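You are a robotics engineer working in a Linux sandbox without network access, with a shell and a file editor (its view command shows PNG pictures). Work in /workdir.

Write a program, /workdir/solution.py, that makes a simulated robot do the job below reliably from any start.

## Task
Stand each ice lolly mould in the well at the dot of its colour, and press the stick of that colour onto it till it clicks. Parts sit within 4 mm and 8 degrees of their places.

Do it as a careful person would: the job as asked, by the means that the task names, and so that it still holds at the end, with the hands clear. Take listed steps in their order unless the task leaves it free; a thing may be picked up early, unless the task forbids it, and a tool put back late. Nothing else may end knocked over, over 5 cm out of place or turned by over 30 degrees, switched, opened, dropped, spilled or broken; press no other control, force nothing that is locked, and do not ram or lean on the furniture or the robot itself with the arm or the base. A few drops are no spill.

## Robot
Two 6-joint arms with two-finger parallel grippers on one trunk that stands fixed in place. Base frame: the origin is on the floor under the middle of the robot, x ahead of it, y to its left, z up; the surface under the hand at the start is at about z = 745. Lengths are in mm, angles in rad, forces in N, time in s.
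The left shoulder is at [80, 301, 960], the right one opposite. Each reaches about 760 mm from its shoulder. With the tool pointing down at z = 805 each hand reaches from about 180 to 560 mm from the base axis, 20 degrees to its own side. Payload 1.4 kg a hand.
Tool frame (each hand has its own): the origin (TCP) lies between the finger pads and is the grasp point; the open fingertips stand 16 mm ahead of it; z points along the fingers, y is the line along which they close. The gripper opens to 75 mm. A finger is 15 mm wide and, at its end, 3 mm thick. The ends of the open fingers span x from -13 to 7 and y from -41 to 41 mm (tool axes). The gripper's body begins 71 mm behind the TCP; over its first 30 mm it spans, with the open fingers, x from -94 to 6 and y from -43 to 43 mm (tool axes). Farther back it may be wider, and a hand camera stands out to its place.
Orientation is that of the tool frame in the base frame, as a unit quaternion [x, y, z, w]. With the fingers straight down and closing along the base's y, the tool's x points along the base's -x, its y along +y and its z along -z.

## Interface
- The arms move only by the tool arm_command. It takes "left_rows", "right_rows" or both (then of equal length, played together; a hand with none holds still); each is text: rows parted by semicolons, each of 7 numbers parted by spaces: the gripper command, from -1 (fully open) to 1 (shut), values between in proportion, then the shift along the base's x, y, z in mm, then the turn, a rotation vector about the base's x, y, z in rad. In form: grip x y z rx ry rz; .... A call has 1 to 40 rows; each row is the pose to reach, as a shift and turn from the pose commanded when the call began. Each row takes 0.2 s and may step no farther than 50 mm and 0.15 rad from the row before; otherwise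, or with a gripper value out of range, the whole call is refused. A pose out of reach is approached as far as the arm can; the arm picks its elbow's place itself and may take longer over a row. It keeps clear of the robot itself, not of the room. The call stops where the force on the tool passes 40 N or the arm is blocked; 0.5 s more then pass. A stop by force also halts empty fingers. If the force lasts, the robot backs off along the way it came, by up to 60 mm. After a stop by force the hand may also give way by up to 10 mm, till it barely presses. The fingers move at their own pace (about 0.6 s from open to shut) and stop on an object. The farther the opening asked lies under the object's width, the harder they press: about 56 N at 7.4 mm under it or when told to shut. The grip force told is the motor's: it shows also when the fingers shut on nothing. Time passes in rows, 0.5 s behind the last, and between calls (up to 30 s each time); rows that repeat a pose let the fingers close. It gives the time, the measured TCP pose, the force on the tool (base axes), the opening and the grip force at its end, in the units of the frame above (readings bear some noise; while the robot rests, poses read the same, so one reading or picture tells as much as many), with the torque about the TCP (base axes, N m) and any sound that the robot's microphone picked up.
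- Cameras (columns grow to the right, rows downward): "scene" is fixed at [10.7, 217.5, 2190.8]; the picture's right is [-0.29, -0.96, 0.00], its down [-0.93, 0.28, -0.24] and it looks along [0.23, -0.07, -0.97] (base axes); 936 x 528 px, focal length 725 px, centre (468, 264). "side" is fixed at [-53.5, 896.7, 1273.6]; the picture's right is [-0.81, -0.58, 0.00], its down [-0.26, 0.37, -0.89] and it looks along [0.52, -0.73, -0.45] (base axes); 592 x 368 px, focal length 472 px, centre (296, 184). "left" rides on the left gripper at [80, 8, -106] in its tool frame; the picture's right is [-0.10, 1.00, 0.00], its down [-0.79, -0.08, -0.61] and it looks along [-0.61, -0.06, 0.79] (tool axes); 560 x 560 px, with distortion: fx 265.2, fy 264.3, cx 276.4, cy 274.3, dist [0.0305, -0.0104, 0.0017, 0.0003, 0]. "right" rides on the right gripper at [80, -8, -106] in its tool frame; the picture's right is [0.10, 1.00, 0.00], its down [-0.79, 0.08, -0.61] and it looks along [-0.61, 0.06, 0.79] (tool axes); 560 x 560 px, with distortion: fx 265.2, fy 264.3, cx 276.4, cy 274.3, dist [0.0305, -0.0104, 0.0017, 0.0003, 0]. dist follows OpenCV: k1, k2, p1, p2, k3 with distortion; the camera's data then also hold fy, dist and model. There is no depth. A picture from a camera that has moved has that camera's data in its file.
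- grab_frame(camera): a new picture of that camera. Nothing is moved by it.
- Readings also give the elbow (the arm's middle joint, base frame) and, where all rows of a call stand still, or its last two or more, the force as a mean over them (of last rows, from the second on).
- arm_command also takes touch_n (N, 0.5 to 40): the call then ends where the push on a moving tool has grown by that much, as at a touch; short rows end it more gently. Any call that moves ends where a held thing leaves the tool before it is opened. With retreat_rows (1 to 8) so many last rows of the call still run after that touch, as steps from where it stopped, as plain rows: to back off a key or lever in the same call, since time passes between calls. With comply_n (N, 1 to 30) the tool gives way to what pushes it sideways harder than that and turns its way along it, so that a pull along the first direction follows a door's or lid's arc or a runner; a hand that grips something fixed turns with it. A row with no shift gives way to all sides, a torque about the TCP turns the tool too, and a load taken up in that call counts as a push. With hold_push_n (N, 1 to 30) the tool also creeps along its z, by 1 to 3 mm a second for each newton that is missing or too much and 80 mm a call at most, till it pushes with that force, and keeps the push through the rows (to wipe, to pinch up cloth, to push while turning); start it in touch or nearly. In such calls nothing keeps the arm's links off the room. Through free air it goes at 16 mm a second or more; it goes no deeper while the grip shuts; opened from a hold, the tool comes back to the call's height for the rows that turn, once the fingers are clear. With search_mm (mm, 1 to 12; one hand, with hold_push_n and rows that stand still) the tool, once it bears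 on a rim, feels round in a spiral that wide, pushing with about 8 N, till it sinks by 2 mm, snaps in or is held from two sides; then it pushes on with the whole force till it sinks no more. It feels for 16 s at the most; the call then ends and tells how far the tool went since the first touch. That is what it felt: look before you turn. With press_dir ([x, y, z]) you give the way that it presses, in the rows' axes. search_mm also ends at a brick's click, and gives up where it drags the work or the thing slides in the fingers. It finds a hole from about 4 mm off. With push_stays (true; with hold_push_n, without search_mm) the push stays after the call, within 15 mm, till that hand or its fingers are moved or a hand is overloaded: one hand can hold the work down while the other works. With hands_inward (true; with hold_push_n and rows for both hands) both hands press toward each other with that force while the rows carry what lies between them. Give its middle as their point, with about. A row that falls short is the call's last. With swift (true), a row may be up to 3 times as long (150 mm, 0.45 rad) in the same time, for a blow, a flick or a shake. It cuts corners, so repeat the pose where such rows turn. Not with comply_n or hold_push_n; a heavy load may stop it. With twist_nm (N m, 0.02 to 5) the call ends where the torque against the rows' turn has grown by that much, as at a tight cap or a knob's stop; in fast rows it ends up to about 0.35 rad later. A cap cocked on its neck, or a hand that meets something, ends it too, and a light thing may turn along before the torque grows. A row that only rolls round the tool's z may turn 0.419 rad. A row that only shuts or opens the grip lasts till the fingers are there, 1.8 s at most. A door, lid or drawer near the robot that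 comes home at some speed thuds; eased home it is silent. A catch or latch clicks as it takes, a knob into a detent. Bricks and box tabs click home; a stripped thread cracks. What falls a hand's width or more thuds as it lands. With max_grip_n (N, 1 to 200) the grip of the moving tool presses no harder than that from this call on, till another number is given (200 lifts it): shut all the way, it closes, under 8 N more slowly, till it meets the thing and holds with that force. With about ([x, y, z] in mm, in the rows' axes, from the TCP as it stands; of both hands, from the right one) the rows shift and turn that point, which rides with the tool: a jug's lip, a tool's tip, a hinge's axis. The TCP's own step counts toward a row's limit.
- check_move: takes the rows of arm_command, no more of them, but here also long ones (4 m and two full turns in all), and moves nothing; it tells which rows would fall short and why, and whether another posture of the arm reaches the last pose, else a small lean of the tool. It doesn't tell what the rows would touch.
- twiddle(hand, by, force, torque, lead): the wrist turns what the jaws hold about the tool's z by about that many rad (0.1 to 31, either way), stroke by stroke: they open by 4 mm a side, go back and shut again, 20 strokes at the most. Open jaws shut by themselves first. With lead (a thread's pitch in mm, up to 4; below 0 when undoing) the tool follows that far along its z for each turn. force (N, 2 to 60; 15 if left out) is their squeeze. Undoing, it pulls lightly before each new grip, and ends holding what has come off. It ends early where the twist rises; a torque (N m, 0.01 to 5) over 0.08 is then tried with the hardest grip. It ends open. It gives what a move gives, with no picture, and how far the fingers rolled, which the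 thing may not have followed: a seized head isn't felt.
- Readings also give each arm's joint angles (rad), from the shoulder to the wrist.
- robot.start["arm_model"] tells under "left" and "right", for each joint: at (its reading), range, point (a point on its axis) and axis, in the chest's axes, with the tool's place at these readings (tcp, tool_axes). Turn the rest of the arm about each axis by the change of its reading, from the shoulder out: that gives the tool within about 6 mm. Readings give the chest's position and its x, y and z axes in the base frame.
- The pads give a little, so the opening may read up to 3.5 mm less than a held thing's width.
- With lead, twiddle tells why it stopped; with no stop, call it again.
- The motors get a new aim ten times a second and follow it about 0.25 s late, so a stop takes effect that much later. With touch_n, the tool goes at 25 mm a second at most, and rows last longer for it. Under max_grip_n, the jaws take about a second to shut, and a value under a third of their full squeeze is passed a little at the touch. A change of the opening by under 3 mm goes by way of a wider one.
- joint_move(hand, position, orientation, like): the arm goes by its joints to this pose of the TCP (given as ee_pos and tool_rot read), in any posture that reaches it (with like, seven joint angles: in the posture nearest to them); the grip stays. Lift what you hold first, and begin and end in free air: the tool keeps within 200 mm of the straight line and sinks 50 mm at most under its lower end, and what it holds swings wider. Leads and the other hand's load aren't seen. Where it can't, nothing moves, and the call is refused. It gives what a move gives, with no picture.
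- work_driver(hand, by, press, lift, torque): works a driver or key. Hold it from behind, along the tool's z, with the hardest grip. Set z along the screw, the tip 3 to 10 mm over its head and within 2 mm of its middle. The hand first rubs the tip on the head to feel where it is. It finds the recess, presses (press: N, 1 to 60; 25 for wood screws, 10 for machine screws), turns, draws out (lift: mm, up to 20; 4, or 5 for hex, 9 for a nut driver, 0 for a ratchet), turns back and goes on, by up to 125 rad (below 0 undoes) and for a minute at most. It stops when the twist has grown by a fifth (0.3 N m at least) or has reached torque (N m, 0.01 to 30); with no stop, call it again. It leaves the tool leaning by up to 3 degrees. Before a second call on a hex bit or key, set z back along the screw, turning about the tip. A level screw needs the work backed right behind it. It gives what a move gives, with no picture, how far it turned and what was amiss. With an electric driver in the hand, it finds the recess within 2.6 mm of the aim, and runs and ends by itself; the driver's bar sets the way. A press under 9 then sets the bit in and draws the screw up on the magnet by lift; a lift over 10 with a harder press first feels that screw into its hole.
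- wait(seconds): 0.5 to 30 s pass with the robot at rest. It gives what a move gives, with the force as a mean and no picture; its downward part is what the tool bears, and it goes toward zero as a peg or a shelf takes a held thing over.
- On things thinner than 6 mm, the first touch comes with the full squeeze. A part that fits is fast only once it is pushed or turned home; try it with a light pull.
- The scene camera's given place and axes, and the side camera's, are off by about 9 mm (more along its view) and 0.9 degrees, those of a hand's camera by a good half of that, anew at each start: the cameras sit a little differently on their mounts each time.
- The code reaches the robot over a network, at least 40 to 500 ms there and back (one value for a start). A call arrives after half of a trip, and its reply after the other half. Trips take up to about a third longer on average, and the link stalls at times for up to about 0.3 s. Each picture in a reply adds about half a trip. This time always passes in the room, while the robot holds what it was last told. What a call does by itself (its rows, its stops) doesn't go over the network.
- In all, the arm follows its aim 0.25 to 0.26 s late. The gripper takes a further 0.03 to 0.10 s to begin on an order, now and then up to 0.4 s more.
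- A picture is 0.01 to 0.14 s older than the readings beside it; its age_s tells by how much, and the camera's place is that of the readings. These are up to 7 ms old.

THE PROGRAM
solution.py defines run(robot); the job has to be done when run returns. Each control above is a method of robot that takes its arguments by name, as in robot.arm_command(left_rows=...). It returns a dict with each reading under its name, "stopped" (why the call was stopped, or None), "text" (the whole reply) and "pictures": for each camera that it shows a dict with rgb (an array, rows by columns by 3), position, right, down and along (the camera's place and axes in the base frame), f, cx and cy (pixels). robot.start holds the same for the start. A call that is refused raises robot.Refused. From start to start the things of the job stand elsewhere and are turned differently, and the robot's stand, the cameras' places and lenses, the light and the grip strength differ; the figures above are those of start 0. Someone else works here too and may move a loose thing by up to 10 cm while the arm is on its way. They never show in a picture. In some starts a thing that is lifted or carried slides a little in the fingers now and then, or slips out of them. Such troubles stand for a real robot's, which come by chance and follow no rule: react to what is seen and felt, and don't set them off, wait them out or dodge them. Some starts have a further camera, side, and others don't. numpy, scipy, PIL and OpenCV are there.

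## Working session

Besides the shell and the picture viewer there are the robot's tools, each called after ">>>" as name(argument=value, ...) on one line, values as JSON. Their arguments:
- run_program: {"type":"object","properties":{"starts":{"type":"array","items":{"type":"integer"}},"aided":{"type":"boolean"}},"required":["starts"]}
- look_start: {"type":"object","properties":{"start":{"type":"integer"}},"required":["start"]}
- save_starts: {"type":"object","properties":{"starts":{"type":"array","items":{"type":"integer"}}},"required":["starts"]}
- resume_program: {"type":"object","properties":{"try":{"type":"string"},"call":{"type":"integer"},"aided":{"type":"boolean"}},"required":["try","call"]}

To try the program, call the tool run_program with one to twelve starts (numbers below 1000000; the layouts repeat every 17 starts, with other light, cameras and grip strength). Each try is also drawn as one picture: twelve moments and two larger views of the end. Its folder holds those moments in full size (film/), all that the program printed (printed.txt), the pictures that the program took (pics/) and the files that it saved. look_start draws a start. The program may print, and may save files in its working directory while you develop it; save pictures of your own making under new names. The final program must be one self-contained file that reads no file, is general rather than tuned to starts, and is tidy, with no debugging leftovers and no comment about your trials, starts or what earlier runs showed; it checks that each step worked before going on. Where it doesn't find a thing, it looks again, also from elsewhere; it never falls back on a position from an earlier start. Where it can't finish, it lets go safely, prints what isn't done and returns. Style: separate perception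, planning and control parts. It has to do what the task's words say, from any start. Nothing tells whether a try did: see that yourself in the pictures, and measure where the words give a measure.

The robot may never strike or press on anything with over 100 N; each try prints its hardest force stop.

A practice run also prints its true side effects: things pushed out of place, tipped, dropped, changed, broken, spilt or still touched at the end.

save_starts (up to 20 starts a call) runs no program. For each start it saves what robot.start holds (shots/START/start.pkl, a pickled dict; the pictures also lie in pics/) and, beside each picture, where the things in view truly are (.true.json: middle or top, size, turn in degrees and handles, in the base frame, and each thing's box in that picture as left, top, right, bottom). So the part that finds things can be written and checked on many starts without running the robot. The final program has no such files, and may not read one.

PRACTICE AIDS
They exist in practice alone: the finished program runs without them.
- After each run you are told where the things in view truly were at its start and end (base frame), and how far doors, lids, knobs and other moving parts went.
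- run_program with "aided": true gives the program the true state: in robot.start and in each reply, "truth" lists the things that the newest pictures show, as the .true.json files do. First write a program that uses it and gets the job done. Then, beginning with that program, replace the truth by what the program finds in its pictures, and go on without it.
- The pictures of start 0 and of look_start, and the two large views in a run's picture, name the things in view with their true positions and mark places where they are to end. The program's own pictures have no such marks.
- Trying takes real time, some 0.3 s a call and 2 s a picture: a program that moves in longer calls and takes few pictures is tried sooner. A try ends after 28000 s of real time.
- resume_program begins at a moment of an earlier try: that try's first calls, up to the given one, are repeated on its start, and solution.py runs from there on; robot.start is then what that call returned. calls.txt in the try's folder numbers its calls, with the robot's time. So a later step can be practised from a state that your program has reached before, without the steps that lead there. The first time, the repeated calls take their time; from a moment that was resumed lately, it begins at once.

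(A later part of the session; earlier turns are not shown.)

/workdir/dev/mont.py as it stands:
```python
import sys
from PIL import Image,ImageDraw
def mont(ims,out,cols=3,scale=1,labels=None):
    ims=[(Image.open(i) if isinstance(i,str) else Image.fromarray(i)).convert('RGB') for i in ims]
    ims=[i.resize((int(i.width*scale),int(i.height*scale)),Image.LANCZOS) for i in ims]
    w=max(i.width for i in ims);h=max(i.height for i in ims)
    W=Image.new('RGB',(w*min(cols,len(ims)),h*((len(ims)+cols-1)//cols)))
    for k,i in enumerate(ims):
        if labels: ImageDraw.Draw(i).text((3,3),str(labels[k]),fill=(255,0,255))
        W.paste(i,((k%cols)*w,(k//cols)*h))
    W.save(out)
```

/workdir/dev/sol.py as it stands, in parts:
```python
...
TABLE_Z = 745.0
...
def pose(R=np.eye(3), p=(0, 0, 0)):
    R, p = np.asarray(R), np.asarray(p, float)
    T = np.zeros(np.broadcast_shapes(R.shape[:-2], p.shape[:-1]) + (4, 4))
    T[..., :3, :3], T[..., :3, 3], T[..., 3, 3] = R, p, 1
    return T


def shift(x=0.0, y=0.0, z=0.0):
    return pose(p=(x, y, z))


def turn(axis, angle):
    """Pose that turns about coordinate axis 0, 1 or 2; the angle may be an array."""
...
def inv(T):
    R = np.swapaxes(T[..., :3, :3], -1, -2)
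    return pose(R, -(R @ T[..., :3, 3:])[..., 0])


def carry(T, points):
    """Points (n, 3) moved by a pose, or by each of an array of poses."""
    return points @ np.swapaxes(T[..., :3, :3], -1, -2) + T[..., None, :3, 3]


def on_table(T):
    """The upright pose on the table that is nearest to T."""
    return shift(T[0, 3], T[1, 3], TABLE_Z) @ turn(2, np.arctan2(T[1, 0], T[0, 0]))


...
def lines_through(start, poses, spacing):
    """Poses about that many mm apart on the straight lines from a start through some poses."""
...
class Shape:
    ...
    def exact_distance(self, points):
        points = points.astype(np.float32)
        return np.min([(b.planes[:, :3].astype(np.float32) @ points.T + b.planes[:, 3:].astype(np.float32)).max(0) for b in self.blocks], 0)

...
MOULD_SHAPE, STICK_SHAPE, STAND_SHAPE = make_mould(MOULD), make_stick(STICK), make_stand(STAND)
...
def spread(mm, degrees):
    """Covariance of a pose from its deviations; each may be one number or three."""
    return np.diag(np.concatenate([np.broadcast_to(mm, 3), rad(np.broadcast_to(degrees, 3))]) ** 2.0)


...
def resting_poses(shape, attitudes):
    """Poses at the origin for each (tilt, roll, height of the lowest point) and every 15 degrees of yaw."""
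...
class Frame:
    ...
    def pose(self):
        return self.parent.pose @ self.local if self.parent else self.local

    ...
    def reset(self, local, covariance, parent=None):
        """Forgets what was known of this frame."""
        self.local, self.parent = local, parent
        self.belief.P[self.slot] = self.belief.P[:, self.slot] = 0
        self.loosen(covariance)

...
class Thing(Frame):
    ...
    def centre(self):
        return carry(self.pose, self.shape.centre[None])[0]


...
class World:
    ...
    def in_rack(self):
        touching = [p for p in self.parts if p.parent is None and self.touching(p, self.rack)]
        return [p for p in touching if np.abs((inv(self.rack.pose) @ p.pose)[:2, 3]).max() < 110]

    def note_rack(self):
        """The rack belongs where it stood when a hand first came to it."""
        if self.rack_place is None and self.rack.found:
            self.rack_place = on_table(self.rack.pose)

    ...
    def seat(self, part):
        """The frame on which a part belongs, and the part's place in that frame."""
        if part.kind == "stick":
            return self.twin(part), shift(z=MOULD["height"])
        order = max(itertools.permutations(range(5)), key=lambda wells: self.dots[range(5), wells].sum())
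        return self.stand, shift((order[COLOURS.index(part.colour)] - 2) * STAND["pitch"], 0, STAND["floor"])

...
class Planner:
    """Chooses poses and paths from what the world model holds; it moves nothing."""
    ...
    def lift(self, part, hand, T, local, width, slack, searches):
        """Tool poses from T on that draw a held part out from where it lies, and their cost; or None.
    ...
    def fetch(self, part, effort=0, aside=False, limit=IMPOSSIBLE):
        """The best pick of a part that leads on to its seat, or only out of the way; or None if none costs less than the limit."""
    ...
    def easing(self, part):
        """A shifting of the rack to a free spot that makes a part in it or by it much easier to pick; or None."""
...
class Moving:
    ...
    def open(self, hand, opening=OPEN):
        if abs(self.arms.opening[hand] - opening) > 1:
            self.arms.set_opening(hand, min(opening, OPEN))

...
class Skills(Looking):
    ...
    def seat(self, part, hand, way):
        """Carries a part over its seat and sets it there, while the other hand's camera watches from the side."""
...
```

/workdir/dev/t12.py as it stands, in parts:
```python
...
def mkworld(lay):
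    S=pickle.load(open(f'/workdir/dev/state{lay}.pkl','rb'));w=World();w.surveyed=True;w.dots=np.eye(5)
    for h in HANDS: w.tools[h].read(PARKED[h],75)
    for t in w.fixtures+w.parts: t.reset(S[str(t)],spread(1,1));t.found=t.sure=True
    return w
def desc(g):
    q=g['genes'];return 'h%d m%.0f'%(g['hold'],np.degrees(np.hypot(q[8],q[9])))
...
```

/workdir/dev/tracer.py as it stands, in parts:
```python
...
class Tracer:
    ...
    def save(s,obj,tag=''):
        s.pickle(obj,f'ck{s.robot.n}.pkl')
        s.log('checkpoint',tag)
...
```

View /workdir/v/a.png

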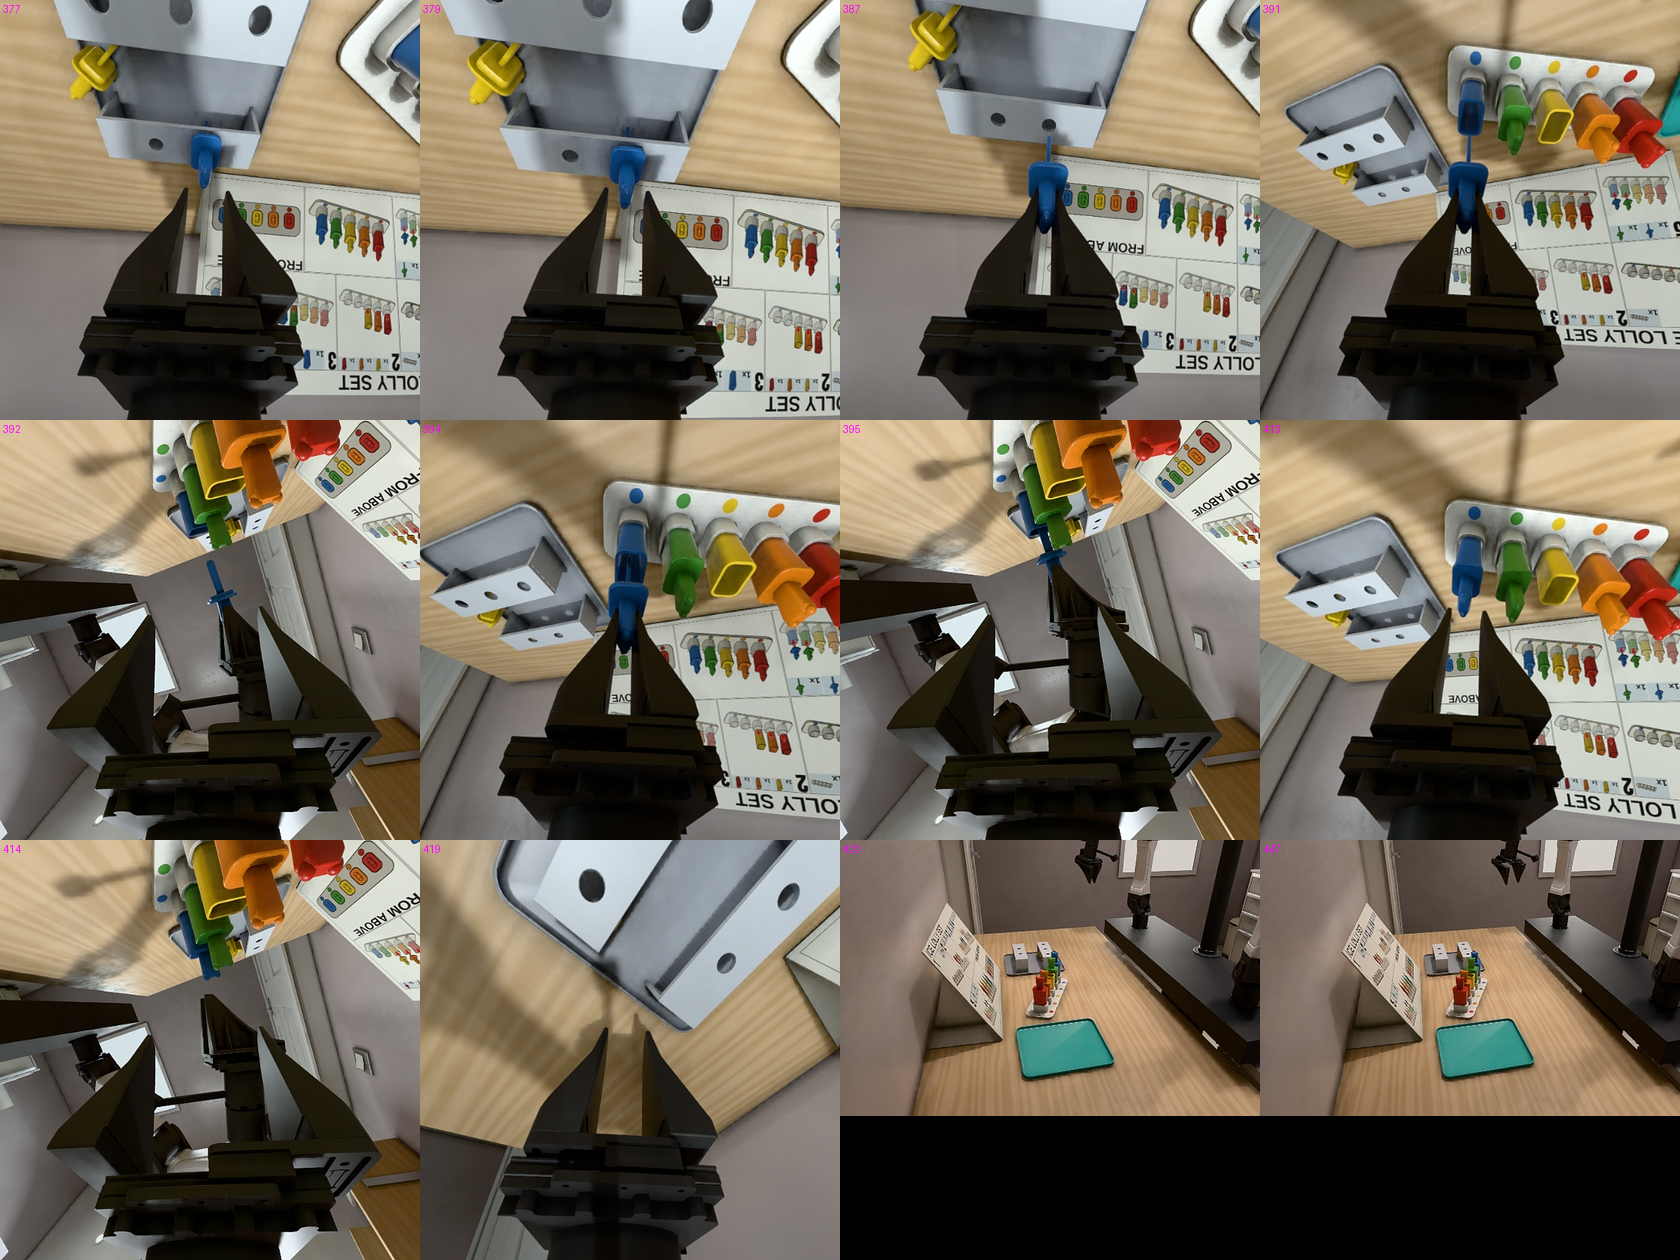

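```bash
cd /workdir; cat dev/t12.py dev/t46.py dev/t48.py dev/rend.py; cat dev/replay.py; cat runs/029_start50/printed.txt
```

```text
from viz import *
def mkworld(lay):
    S=pickle.load(open(f'/workdir/dev/state{lay}.pkl','rb'));w=World();w.surveyed=True;w.dots=np.eye(5)
    for h in HANDS: w.tools[h].read(PARKED[h],75)
    for t in w.fixtures+w.parts: t.reset(S[str(t)],spread(1,1));t.found=t.sure=True
    return w
def desc(g):
    q=g['genes'];return 'h%d m%.0f'%(g['hold'],np.degrees(np.hypot(q[8],q[9])))
def simulate(w,P,t,p,aside=False):
    s=''
    for rep in range(3):
        h,g=p.hand,p.grasp;s+=f'{h[0]} {desc(g)} c{p.cost:.0f}';T=shift(z=74)@t.pose@g['pose']
        for k in range(4):
            w.tools[h].read(inverse(h,T)[0],g['width']-1);t.reset(inv(g['held']),spread(1,1),w.tools[h]);m=P.onward(t,h,aside);w.tools[h].read(PARKED[h],75)
            if m is None: return s+' STUCK'
            if isinstance(m,Seating): return s+f' S{m.cost:.0f}'
            if isinstance(m,Laying): t.reset(m.place,spread(1,1));s+=f' L{m.place[:2,3].round()} ';break
            h,g=OTHER[h],m.grasp;T=m.meeting@g['held'];s+=f' H{m.cost:.0f}'
        if aside: return s
        p=P.fetch(t)
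        if not p: return s+' NONE'
    return s+' LOOP'
if __name__=='__main__':
  for lay in map(int,sys.argv[1:]):
    w=mkworld(lay);P=Planner(w);out=[];T0=time.time()
    for m in w.moulds.values():
        for t in P.in_the_way(m):
            p=P.fetch(t,0,True) or P.fetch(t,1,True);out.append(f'aside {t} '+(simulate(w,P,t,p,True) if p else 'NONE'))
    for group in (w.moulds,w.sticks):
        todo=list(group.values())
        while todo:
            for e,t in itertools.product((0,1,2),todo):
                p=P.fetch(t,e)
                if p: break
            s=simulate(w,P,t,p) if p else 'NONE'
            if t.kind=='stick' or 'L' in s or 'N' in s or p.cost>5: out.append(f"{t.colour[0]}{t.kind[0]}{'!'*e}:{s}")
            todo.remove(t);f,l=w.seat(t);t.reset(l,spread(1,1),f)
    print(lay,' | '.join(out),f'{time.time()-T0:.0f}s',flush=True)
from t42 import *
for a in sys.argv[1:]:
    w,P,t=alone(int(a[:-1]),a[-1]);T0=time.time();o=[a,best(P,t)]
    w.note_rack();s=P.easing(t);o.append('%.0fs'%(time.time()-T0))
    if s:
        M=s.way[-1]@inv(w.rack.pose);o.append(f'{s.hand} c{s.cost:.1f} to {s.way[-1][:2,3]} turn {np.degrees(np.arctan2(M[1,0],M[0,0])):.0f} tilt {np.degrees(np.arccos(-s.grasp["pose"][2,2])):.0f} load {len(w.in_rack())}')
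        for x in [w.rack]+w.in_rack(): x.local=M@x.local
        o.append(best(P,t));r=P.restoring();o.append(r and f'back {r.hand} c{r.cost:.1f}')
    print(*o,flush=True)
import sys,time,numpy as np,sol,pickle
from sol import *
from replay import look_state
np.set_printoptions(precision=1,suppress=True,linewidth=200)
def desc(g):
    q=g['genes'];return 'h%d ah%.0f mis%.0f/%.0f sp%.0f c%.1f'%(g['hold'],q[7],np.degrees(q[8]),np.degrees(q[9]),g['opening']-g['width'],g['cost'])
if __name__=='__main__':
  S=pickle.load(open('state12.pkl','rb'));print('true',(inv(S['grey tray'] if 'grey tray' in S else S['rack'])@S['yellow stick'])[:3,2:].T)
  for n in (333,341,349):
    job=look_state('024_start12',f'ck{n}');w,P=job.world,job.planner;t=w.sticks['yellow']
    print(n,(inv(w.rack.pose)@t.pose)[:3,2:].T,w.rack.pose[:3,3],w.rack.sure)
    for e in (0,1,2):
        o=[(h,g) for h in HANDS for g in varied(P.options(t,h,e,None),3,0.3)];o.sort(key=lambda x:x[1]['cost'])
        for h,g in o[:3]:
            l=P.lift(t,h,t.pose@g['pose'],inv(g['pose']),g['width'],0.5-LEAST_GAPS[e],3) if g['cost']<100 else None
            print('  ',e,h,desc(g),l and round(l[1],1))
from viz import *
COL={'red':(220,30,30),'orange':(255,130,0),'yellow':(240,220,0),'green':(40,170,40),'blue':(40,100,255),None:(200,200,200)}
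def render(items,C,scale=1.5,size=(400,400)):
    """items (shape,T,rgb); C camera pose (x right,y down,z along), orthographic zbuffer"""
    W,H=size;zb=np.full((H,W),1e9,np.float32);im=np.full((H,W,3),(120,95,60),np.uint8)
    for sh,T,col in items:
        M=inv(C)@T
        for b in sh.blocks:
            for tri in b.triangles:
                P=carry(M,tri);n=np.cross(P[1]-P[0],P[2]-P[0])
                if abs(n[2])<1e-6: continue
                q=P[:,:2]*scale+(W/2,H/2);lo=np.maximum(q.min(0).astype(int),0);hi=np.minimum(q.max(0).astype(int)+2,(W,H))
                if (hi<=lo).any(): continue
                m=np.zeros((hi[1]-lo[1],hi[0]-lo[0]),np.uint8);cv2.fillConvexPoly(m,((q-lo)*16).astype(np.int32),1,8,4)
                X,Y=np.meshgrid((np.arange(lo[0],hi[0])-W/2)/scale,(np.arange(lo[1],hi[1])-H/2)/scale)
                Z=np.clip(P[0,2]-(n[0]*(X-P[0,0])+n[1]*(Y-P[0,1]))/n[2],P[:,2].min(),P[:,2].max())
                sub=zb[lo[1]:hi[1],lo[0]:hi[0]];k=(m>0)&(Z<sub);sub[k]=Z[k]
                n=unit(n)*np.sign(-n[2]);im[lo[1]:hi[1],lo[0]:hi[0]][k]=np.array(col)*(0.55+0.45*max(0,n@unit(np.array([-.3,-.4,-.85]))))
    return im
def cam(at,yaw=0,tilt=0): return tool_pose(at,rad(yaw),rad(tilt))@turn(2,-np.pi/2)
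def scene(w,deck=True):
    it=[]
    for t in w.fixtures+w.parts:
        if not t.found: continue
        if t.kind=='rack' and not deck:
            class S: blocks=[b for b in t.shape.blocks if b.centre[2]<55]
            it.append((S,t.pose,(170,170,190)))
        else: it.append((t.shape,t.pose,COL[t.colour] if t.kind!='tray' else (0,150,140)))
    return it
def grip(h,T,gap): return [(s,U,(70,70,70)) for s,U,_ in gripper_bodies(h,T,gap)]
"""replay.py RUN [own] : runs the run's own solution.py (or current one) on the log; exposes G (globals), tr"""
import sys,glob,os,traceback
sys.path.insert(0,'/workdir/dev')
from logged import *
import tracer as T
def replay(run,own=False,upto=None):
    d=glob.glob(f'/workdir/runs/{run}*')[0];os.makedirs('/tmp/rp',exist_ok=True);os.chdir('/tmp/rp')
    G={'__name__':'<run_path>'};p=d+'/solution.py' if own else '/workdir/solution.py';exec(compile(open(p).read(),p,'exec'),G)
    R=Replay(run);R.upto=upto;keep=[];ini=T.Tracer.__init__
    def init(s,*a,**k): ini(s,*a,**k);keep.append(s)
    T.Tracer.__init__=init
    try: G['run'](R)
    except End as e: print('END',e)
    except Exception: traceback.print_exc(limit=-2)
    return G,keep[0]
def state_at(run,n,sol='/workdir/dev/sol.py'):
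    """state from the last checkpoint before call n with current code; returns G,skills, and iterator of later records"""
    d=glob.glob(f'/workdir/runs/{run}*')[0];os.makedirs('/tmp/rp',exist_ok=True);os.chdir('/tmp/rp')
    G={'__name__':'<run_path>'};exec(compile(open(sol).read(),sol,'exec'),G)
    R=Replay(run);tr=T.Tracer(G,R);return G,tr,tr.load(f'{d}/ck{n}.pkl')
def look_state(run,n):
    """(G, world, view, focus) just before the observe of call n, with the current dev/sol.py"""
    import sol
    d=glob.glob(f'/workdir/runs/{run}*')[0] if run!='rp' else '/tmp/rp'
    tr=T.Tracer.__new__(T.Tracer);tr.G=sol.__dict__;tr.robot=None
    return tr.load(f'{d}/st/{n}.pkl' if str(n).isdigit() else f'{d}/{n}.pkl')
Trouble: the red stick isn't seen where it was
All five moulds stand in their wells, with their sticks clicked on.
```

```bash
cd /workdir; rm -f v/a.png; python3 dev/ends.py 029_start48 029_start49 029_start50 029_start51; cp v/a.png v/b.png;  python3 dev/ends.py 029_start52 029_start53 029_start54; python3 -c "
from PIL import Image
a,b=Image.open('v/b.png'),Image.open('v/a.png');c=Image.new('RGB',(a.width,a.height+b.height));c.paste(a,(0,0));c.paste(b,(0,a.height));c.resize((c.width*3//4,c.height*3//4),Image.LANCZOS).save('v/a.png')"
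```

```text
(no output)
```

View /workdir/v/a.png

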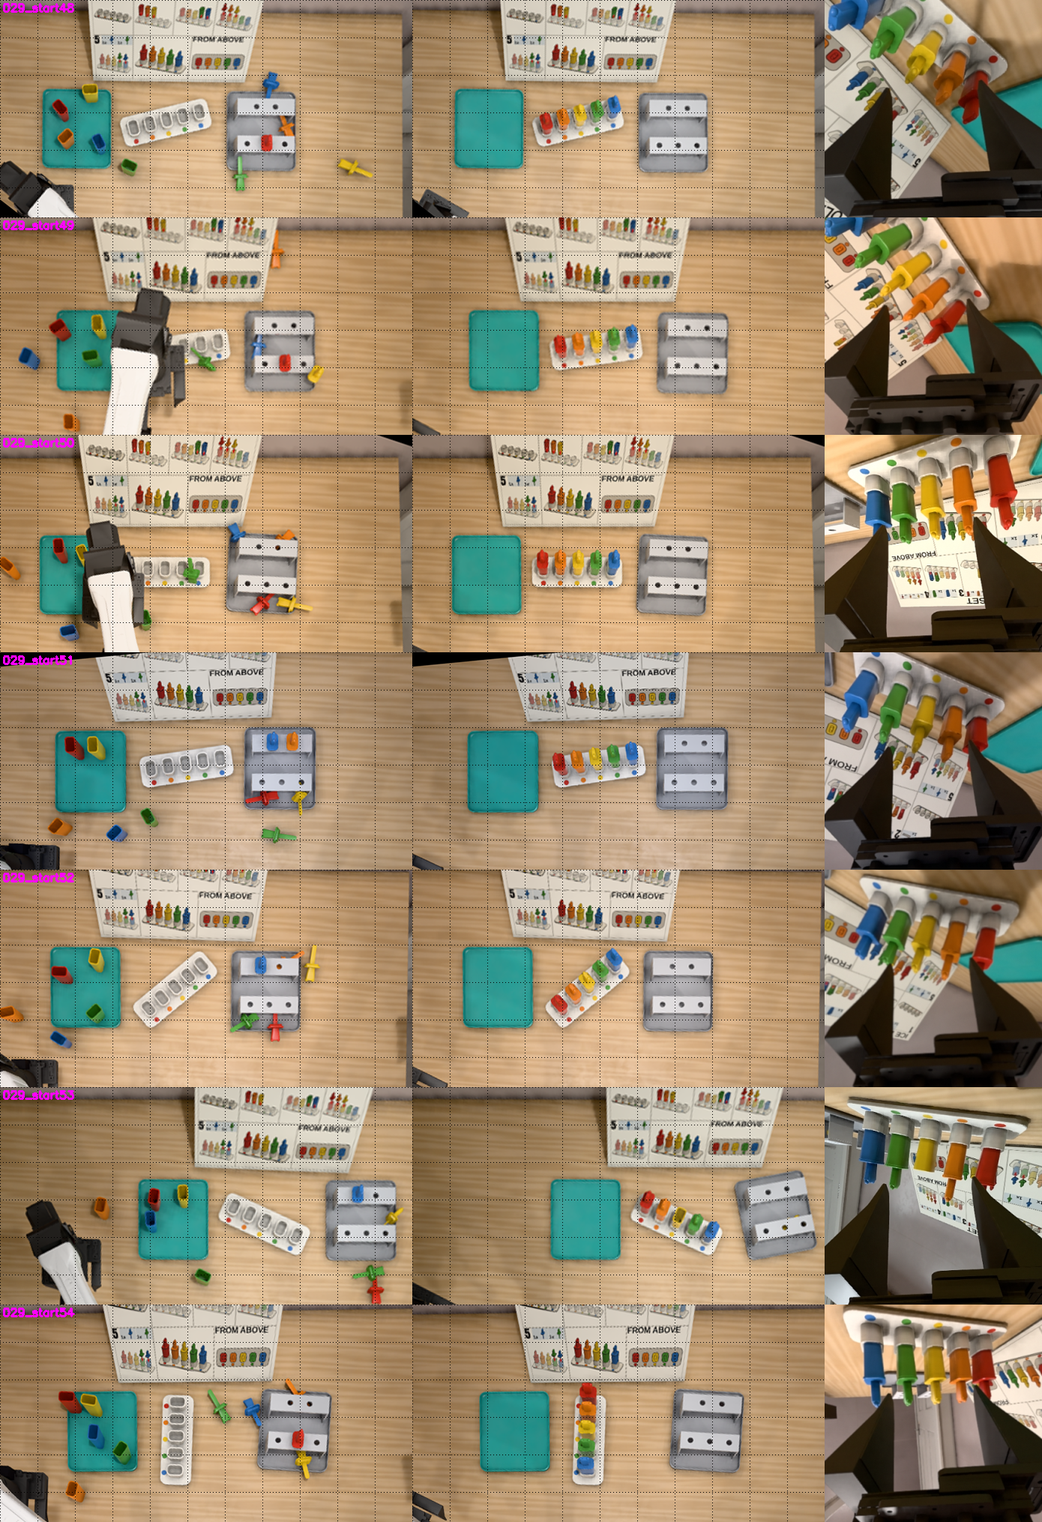

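```bash
cd /workdir/dev; cat t42.py viz.py | head -60; cat > t60.py <<'E'
"""random sticks in the rack: t60.py first last [under]"""
from t12 import *
def scene(k,under=True):
    rng=np.random.default_rng(k);lay=int(rng.integers(17));w=mkworld(lay);t=w.sticks['yellow']
    for p in w.parts:
        if p is not t: f,l=w.seat(p);p.reset(l,spread(1,1),f);p.home=True;p.clicked=p.kind=='stick'
    rests=resting_poses(STICK_SHAPE,[(76,0,4.2),(106,0,4.2),(106,0,4.2),(73,90,4.2),(112,90,4.2)])
    while True:
        T=turn(2,rng.uniform(0,6.28))@rests[rng.integers(len(rests))];c=carry(T,t.shape.centre[None])[0]
        x,y=rng.uniform(-85,85),(rng.choice([-50,50])+rng.normal()*10 if under else rng.uniform(-100,100))
        T=on_table(w.rack.pose)@shift(x-c[0],y-c[1],-TABLE_Z)@T
        if w.rack.shape.exact_distance(carry(inv(on_table(w.rack.pose))@T,t.shape.cloud)).min()>-0.2: break
    w.rack.local=on_table(w.rack.pose);t.reset(T,spread(1,1));L=inv(w.rack.pose)@T
    return w,Planner(w),t,f'{k} lay{lay} at {x:.0f},{y:.0f} yaw {np.degrees(np.arctan2(L[1,2],L[0,2])):.0f} tilt {np.degrees(np.arccos(L[2,2])):.0f} roll{90*(abs(L[2,1])>.5)}'
def worst(w,P,t,p):
    g=p.grasp;l=P.lift(t,p.hand,t.pose@g['pose'],inv(g['pose']),g['width'],0.5-p.least,3)
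    if l is None: return 'nolift'
    Ts=lines_through(t.pose@g['pose'],list(l[0]),2)@inv(g['pose'])
    d=[w.rack.shape.exact_distance(carry(inv(w.rack.pose)@T,t.shape.cloud)) for T in Ts]
    return 'pen%.1f/%d'%(min(x.min() for x in d),max((x<-.5).sum() for x in d))
def plan(w,P,t):
    for e in (0,1,2):
        p=P.fetch(t,e)
        if p: return p,f"{'!'*e}{p.hand[0]} {desc(p.grasp)} c{p.cost:.0f} tilt{np.degrees(np.arccos(-(t.pose@p.grasp['pose'])[2,2])):.0f} {worst(w,P,t,p)}"
    return None,'NONE'
if __name__=='__main__':
  for k in range(int(sys.argv[1]),int(sys.argv[2])):
    w,P,t,s=scene(k,len(sys.argv)<4);T0=time.time();p,r=plan(w,P,t);o=[s,r]
    if p is None or p.cost>9:
        w.note_rack();m=P.easing(t)
        if m:
            M=m.way[-1]@inv(w.rack.pose);o.append(f'ease {np.degrees(np.arctan2(M[1,0],M[0,0])):.0f}')
            for x in [w.rack]+w.in_rack(): x.local=M@x.local
            o.append(plan(w,P,t)[1])
        else: o.append('no easing')
    print(' | '.join(o),f'{time.time()-T0:.0f}s',flush=True)
E
export OMP_NUM_THREADS=1 OPENBLAS_NUM_THREADS=1; (timeout 560 python3 t60.py 0 14 > /tmp/a.txt 2>&1 &  timeout 560 python3 t60.py 14 28 > /tmp/b.txt 2>&1; wait); cat /tmp/a.txt /tmp/b.txt
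```

```text
"""hard sticks: pick cost as is / rack moved"""
from t12 import *
def best(P,t,efforts=(0,1)):
    for e in efforts:
        p=P.fetch(t,e,True)
        if p: return f"{'!'*e}{p.hand[0]}{desc(p.grasp).replace(' ','')}:{p.cost:.1f}"
    return '-'
def alone(lay,c):
    w=mkworld(lay);t=[s for s in w.sticks.values() if s.colour[0]==c][0]
    for p in w.parts:
        if p is not t: f,l=w.seat(p);p.reset(l,spread(1,1),f)
    return w,Planner(w),t
if __name__=='__main__':
  for a in sys.argv[1:]:
    w,P,t=alone(int(a[:-1]),a[-1]);T0=time.time();o=[a,best(P,t),'|']
    R=w.rack.pose
    if np.abs((inv(R)@t.pose)[:2,3]).max()<112:
        t.attach(w.rack)
        for yaw in (0,45,90,135,180,-135,-90,-45):
            w.rack.local=pose(p=(380,-200,745))@turn(2,rad(yaw))@pose(R[:3,:3]);o.append(best(P,t))
    else:
        w.rack.found=False;o.append(best(P,t,(0,1,2)))
    print(*o,f'{time.time()-T0:.0f}s',flush=True)
import sys,pickle,time
sys.path.insert(0,'/workdir/dev')
from sol import *
from mont import mont
np.set_printoptions(precision=2,suppress=True,linewidth=170)
def true_pose(t):
    n=t['name'];T=pose(p=t['centre'])@turn(2,rad(t['yaw']))
    if 'stick' in n: return T@shift(z=9)
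    if 'leaflet' in n: return T@shift(0,-t['size'][1]/2,-t['size'][2]/2)
    return T@shift(z=-t['size'][2]/2)
def shape_of(n):
    for k,s in(('mould',MOULD_SHAPE),('stick',STICK_SHAPE),('stand',STAND_SHAPE),('teal',TRAY_SHAPE),('grey',RACK_SHAPE),('leaflet',LEAFLET_SHAPE)):
        if k in n: return s
def truth(s):
    import glob,json
    T={}
    for k in (s%17,s%17+17):
      for f in glob.glob(f'/workdir/shots/{k}/pics/*.true.json'):
        for t in json.load(open(f))['things']: T[t['name']]=t
    return T
def draw(view,items,z=2,crop=None,gamma=.75):
    im=cv2.resize((255*(view.rgb/255.)**gamma).astype(np.uint8),None,fx=z,fy=z,interpolation=cv2.INTER_CUBIC)
    for it in items:
        if isinstance(it,Fit):
            for e in it.edges:
                if e.view is not view: continue
                w=e.equations(it.pose,2.5)[2]
                for p,k in zip(view.project(carry(it.pose,e.points))[0],w): cv2.circle(im,tuple(((p+.5)*z*8-4).astype(int)),8,(0,255,255) if k>.4 else(255,0,255),-1,cv2.LINE_AA,3)
        else:
            sh,T=it[:2]
            if len(sh.points): P=Edges(view,sh,T,'red',it[2] if len(it)>2 and isinstance(it[2],list) else []).pixels
            else:
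                P,dd=view.project(carry(T,np.vstack([points_along(a,b,5) for bl in sh.blocks for a,b,_,_ in bl.edges])));P=P[dd>20]
            for p in P:
                if np.abs(p).max()<5000: cv2.circle(im,tuple(((p+.5)*z*8-4).astype(int)),8,(255,255,255) if len(it)<4 else it[3],-1,cv2.LINE_AA,3)
    if crop is not None:
        c,r=crop;c=((np.array(c)+.5)*z).astype(int);r=int(r*z);im=cv2.copyMakeBorder(im,r,r,r,r,0);c=np.clip(c,0,[im.shape[1]-2*r,im.shape[0]-2*r]);im=im[c[1]:c[1]+2*r,c[0]:c[0]+2*r]
0 lay14 at 18,43 yaw -17 tilt 76 roll0 | !!l h6 m7 c18 tilt50 pen1.1/0 | no easing 61s
1 lay8 at -3,-77 yaw -154 tilt 106 roll0 | r h6 m11 c13 tilt32 pen0.5/0 | no easing 4s
2 lay14 at 53,-32 yaw -148 tilt 106 roll0 | r h5 m6 c7 tilt4 pen0.8/0 5s
3 lay13 at -4,-59 yaw 111 tilt 106 roll0 | r h5 m5 c7 tilt40 pen0.6/0 3s
4 lay12 at 51,34 yaw -90 tilt 76 roll0 | r h1 m1 c14 tilt16 pen0.7/0 | no easing 140s
5 lay11 at 3,61 yaw -69 tilt 112 roll90 | r h4 m5 c9 tilt35 pen0.6/0 7s
6 lay7 at -22,37 yaw 4 tilt 106 roll0 | r h6 m13 c17 tilt41 pen1.1/0 | no easing 50s
7 lay16 at 1,37 yaw -65 tilt 106 roll0 | !r h6 m4 c26 tilt18 pen0.4/0 | ease -50 | !r h4 m13 c8 tilt68 nolift 49s
8 lay12 at -31,27 yaw -140 tilt 106 roll0 | !!r h6 m7 c18 tilt15 pen1.2/0 | no easing 60s
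9 lay7 at 18,61 yaw -137 tilt 112 roll90 | r h5 m5 c11 tilt71 pen0.4/0 | ease -50 | r h4 m11 c9 tilt30 pen0.2/0 41s
10 lay13 at 32,-45 yaw -56 tilt 76 roll0 | l h0 m12 c5 tilt67 pen0.8/0 3s
11 lay2 at 17,47 yaw 45 tilt 76 roll0 | NONE | ease -90 | r h0 m13 c6 tilt65 pen0.8/0 23s
12 lay10 at -53,-34 yaw 71 tilt 106 roll0 | l h4 m14 c15 tilt61 pen1.1/0 | no easing 40s
13 lay15 at 19,45 yaw 86 tilt 106 roll0 | r h5 m2 c9 tilt26 pen0.8/0 7s
14 lay2 at 45,-40 yaw -58 tilt 112 roll90 | r h4 m2 c10 tilt3 pen-0.4/0 | no easing 117s
15 lay15 at -26,-46 yaw 99 tilt 73 roll90 | r h4 m2 c10 tilt52 pen0.4/0 | no easing 16s
16 lay9 at -18,31 yaw 29 tilt 112 roll90 | r h4 m19 c11 tilt27 pen0.5/0 | no easing 45s
17 lay12 at 10,31 yaw 133 tilt 112 roll90 | r h4 m1 c7 tilt29 pen0.4/0 4s
18 lay15 at -37,-30 yaw -117 tilt 106 roll0 | r h5 m24 c9 tilt18 pen0.6/0 6s
19 lay10 at 36,38 yaw -79 tilt 106 roll0 | !r h1 m10 c26 tilt17 nolift | ease -50 | r h5 m10 c8 tilt28 pen1.5/0 42s
20 lay15 at 24,-56 yaw 131 tilt 112 roll90 | r h4 m13 c10 tilt50 pen0.3/0 | no easing 54s
21 lay5 at -13,48 yaw 143 tilt 76 roll0 | NONE | ease 50 | l h0 m13 c14 tilt66 pen0.5/0 37s
22 lay13 at 18,72 yaw -100 tilt 112 roll90 | r h4 m3 c7 tilt35 pen0.6/0 3s
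23 lay0 at -14,47 yaw -161 tilt 106 roll0 | !!r h6 m26 c20 tilt45 pen0.5/0 | ease 50 | l h6 m15 c15 tilt35 pen0.9/0 46s
24 lay6 at 13,-53 yaw 11 tilt 106 roll0 | r h6 m17 c15 tilt52 pen1.2/0 | no easing 43s
25 lay8 at -48,50 yaw -75 tilt 76 roll0 | r h1 m8 c18 tilt33 pen0.9/0 | ease -50 | l h1 m14 c17 tilt35 pen0.0/0 68s
26 lay14 at 23,64 yaw 32 tilt 73 roll90 | !r h1 m12 c16 tilt73 pen0.8/0 | ease -50 | r h1 m7 c14 tilt66 pen1.0/0 23s
27 lay0 at -16,32 yaw -36 tilt 76 roll0 | !l h6 m5 c17 tilt42 pen0.7/0 | no easing 43s
```

```bash
cd /workdir && cmp solution.py dev/final_027.py && echo same && wc -l solution.py src/*.py
```

```text
same
  2749 solution.py
   163 src/a_geometry.py
   251 src/b_shapes.py
   397 src/c_vision.py
   128 src/d_belief.py
     9 src/dims.py
   413 src/e_world.py
   144 src/f_grasps.py
   512 src/g_planner.py
   128 src/h_control.py
   434 src/i_skills.py
   153 src/j_job.py
  5481 total
```

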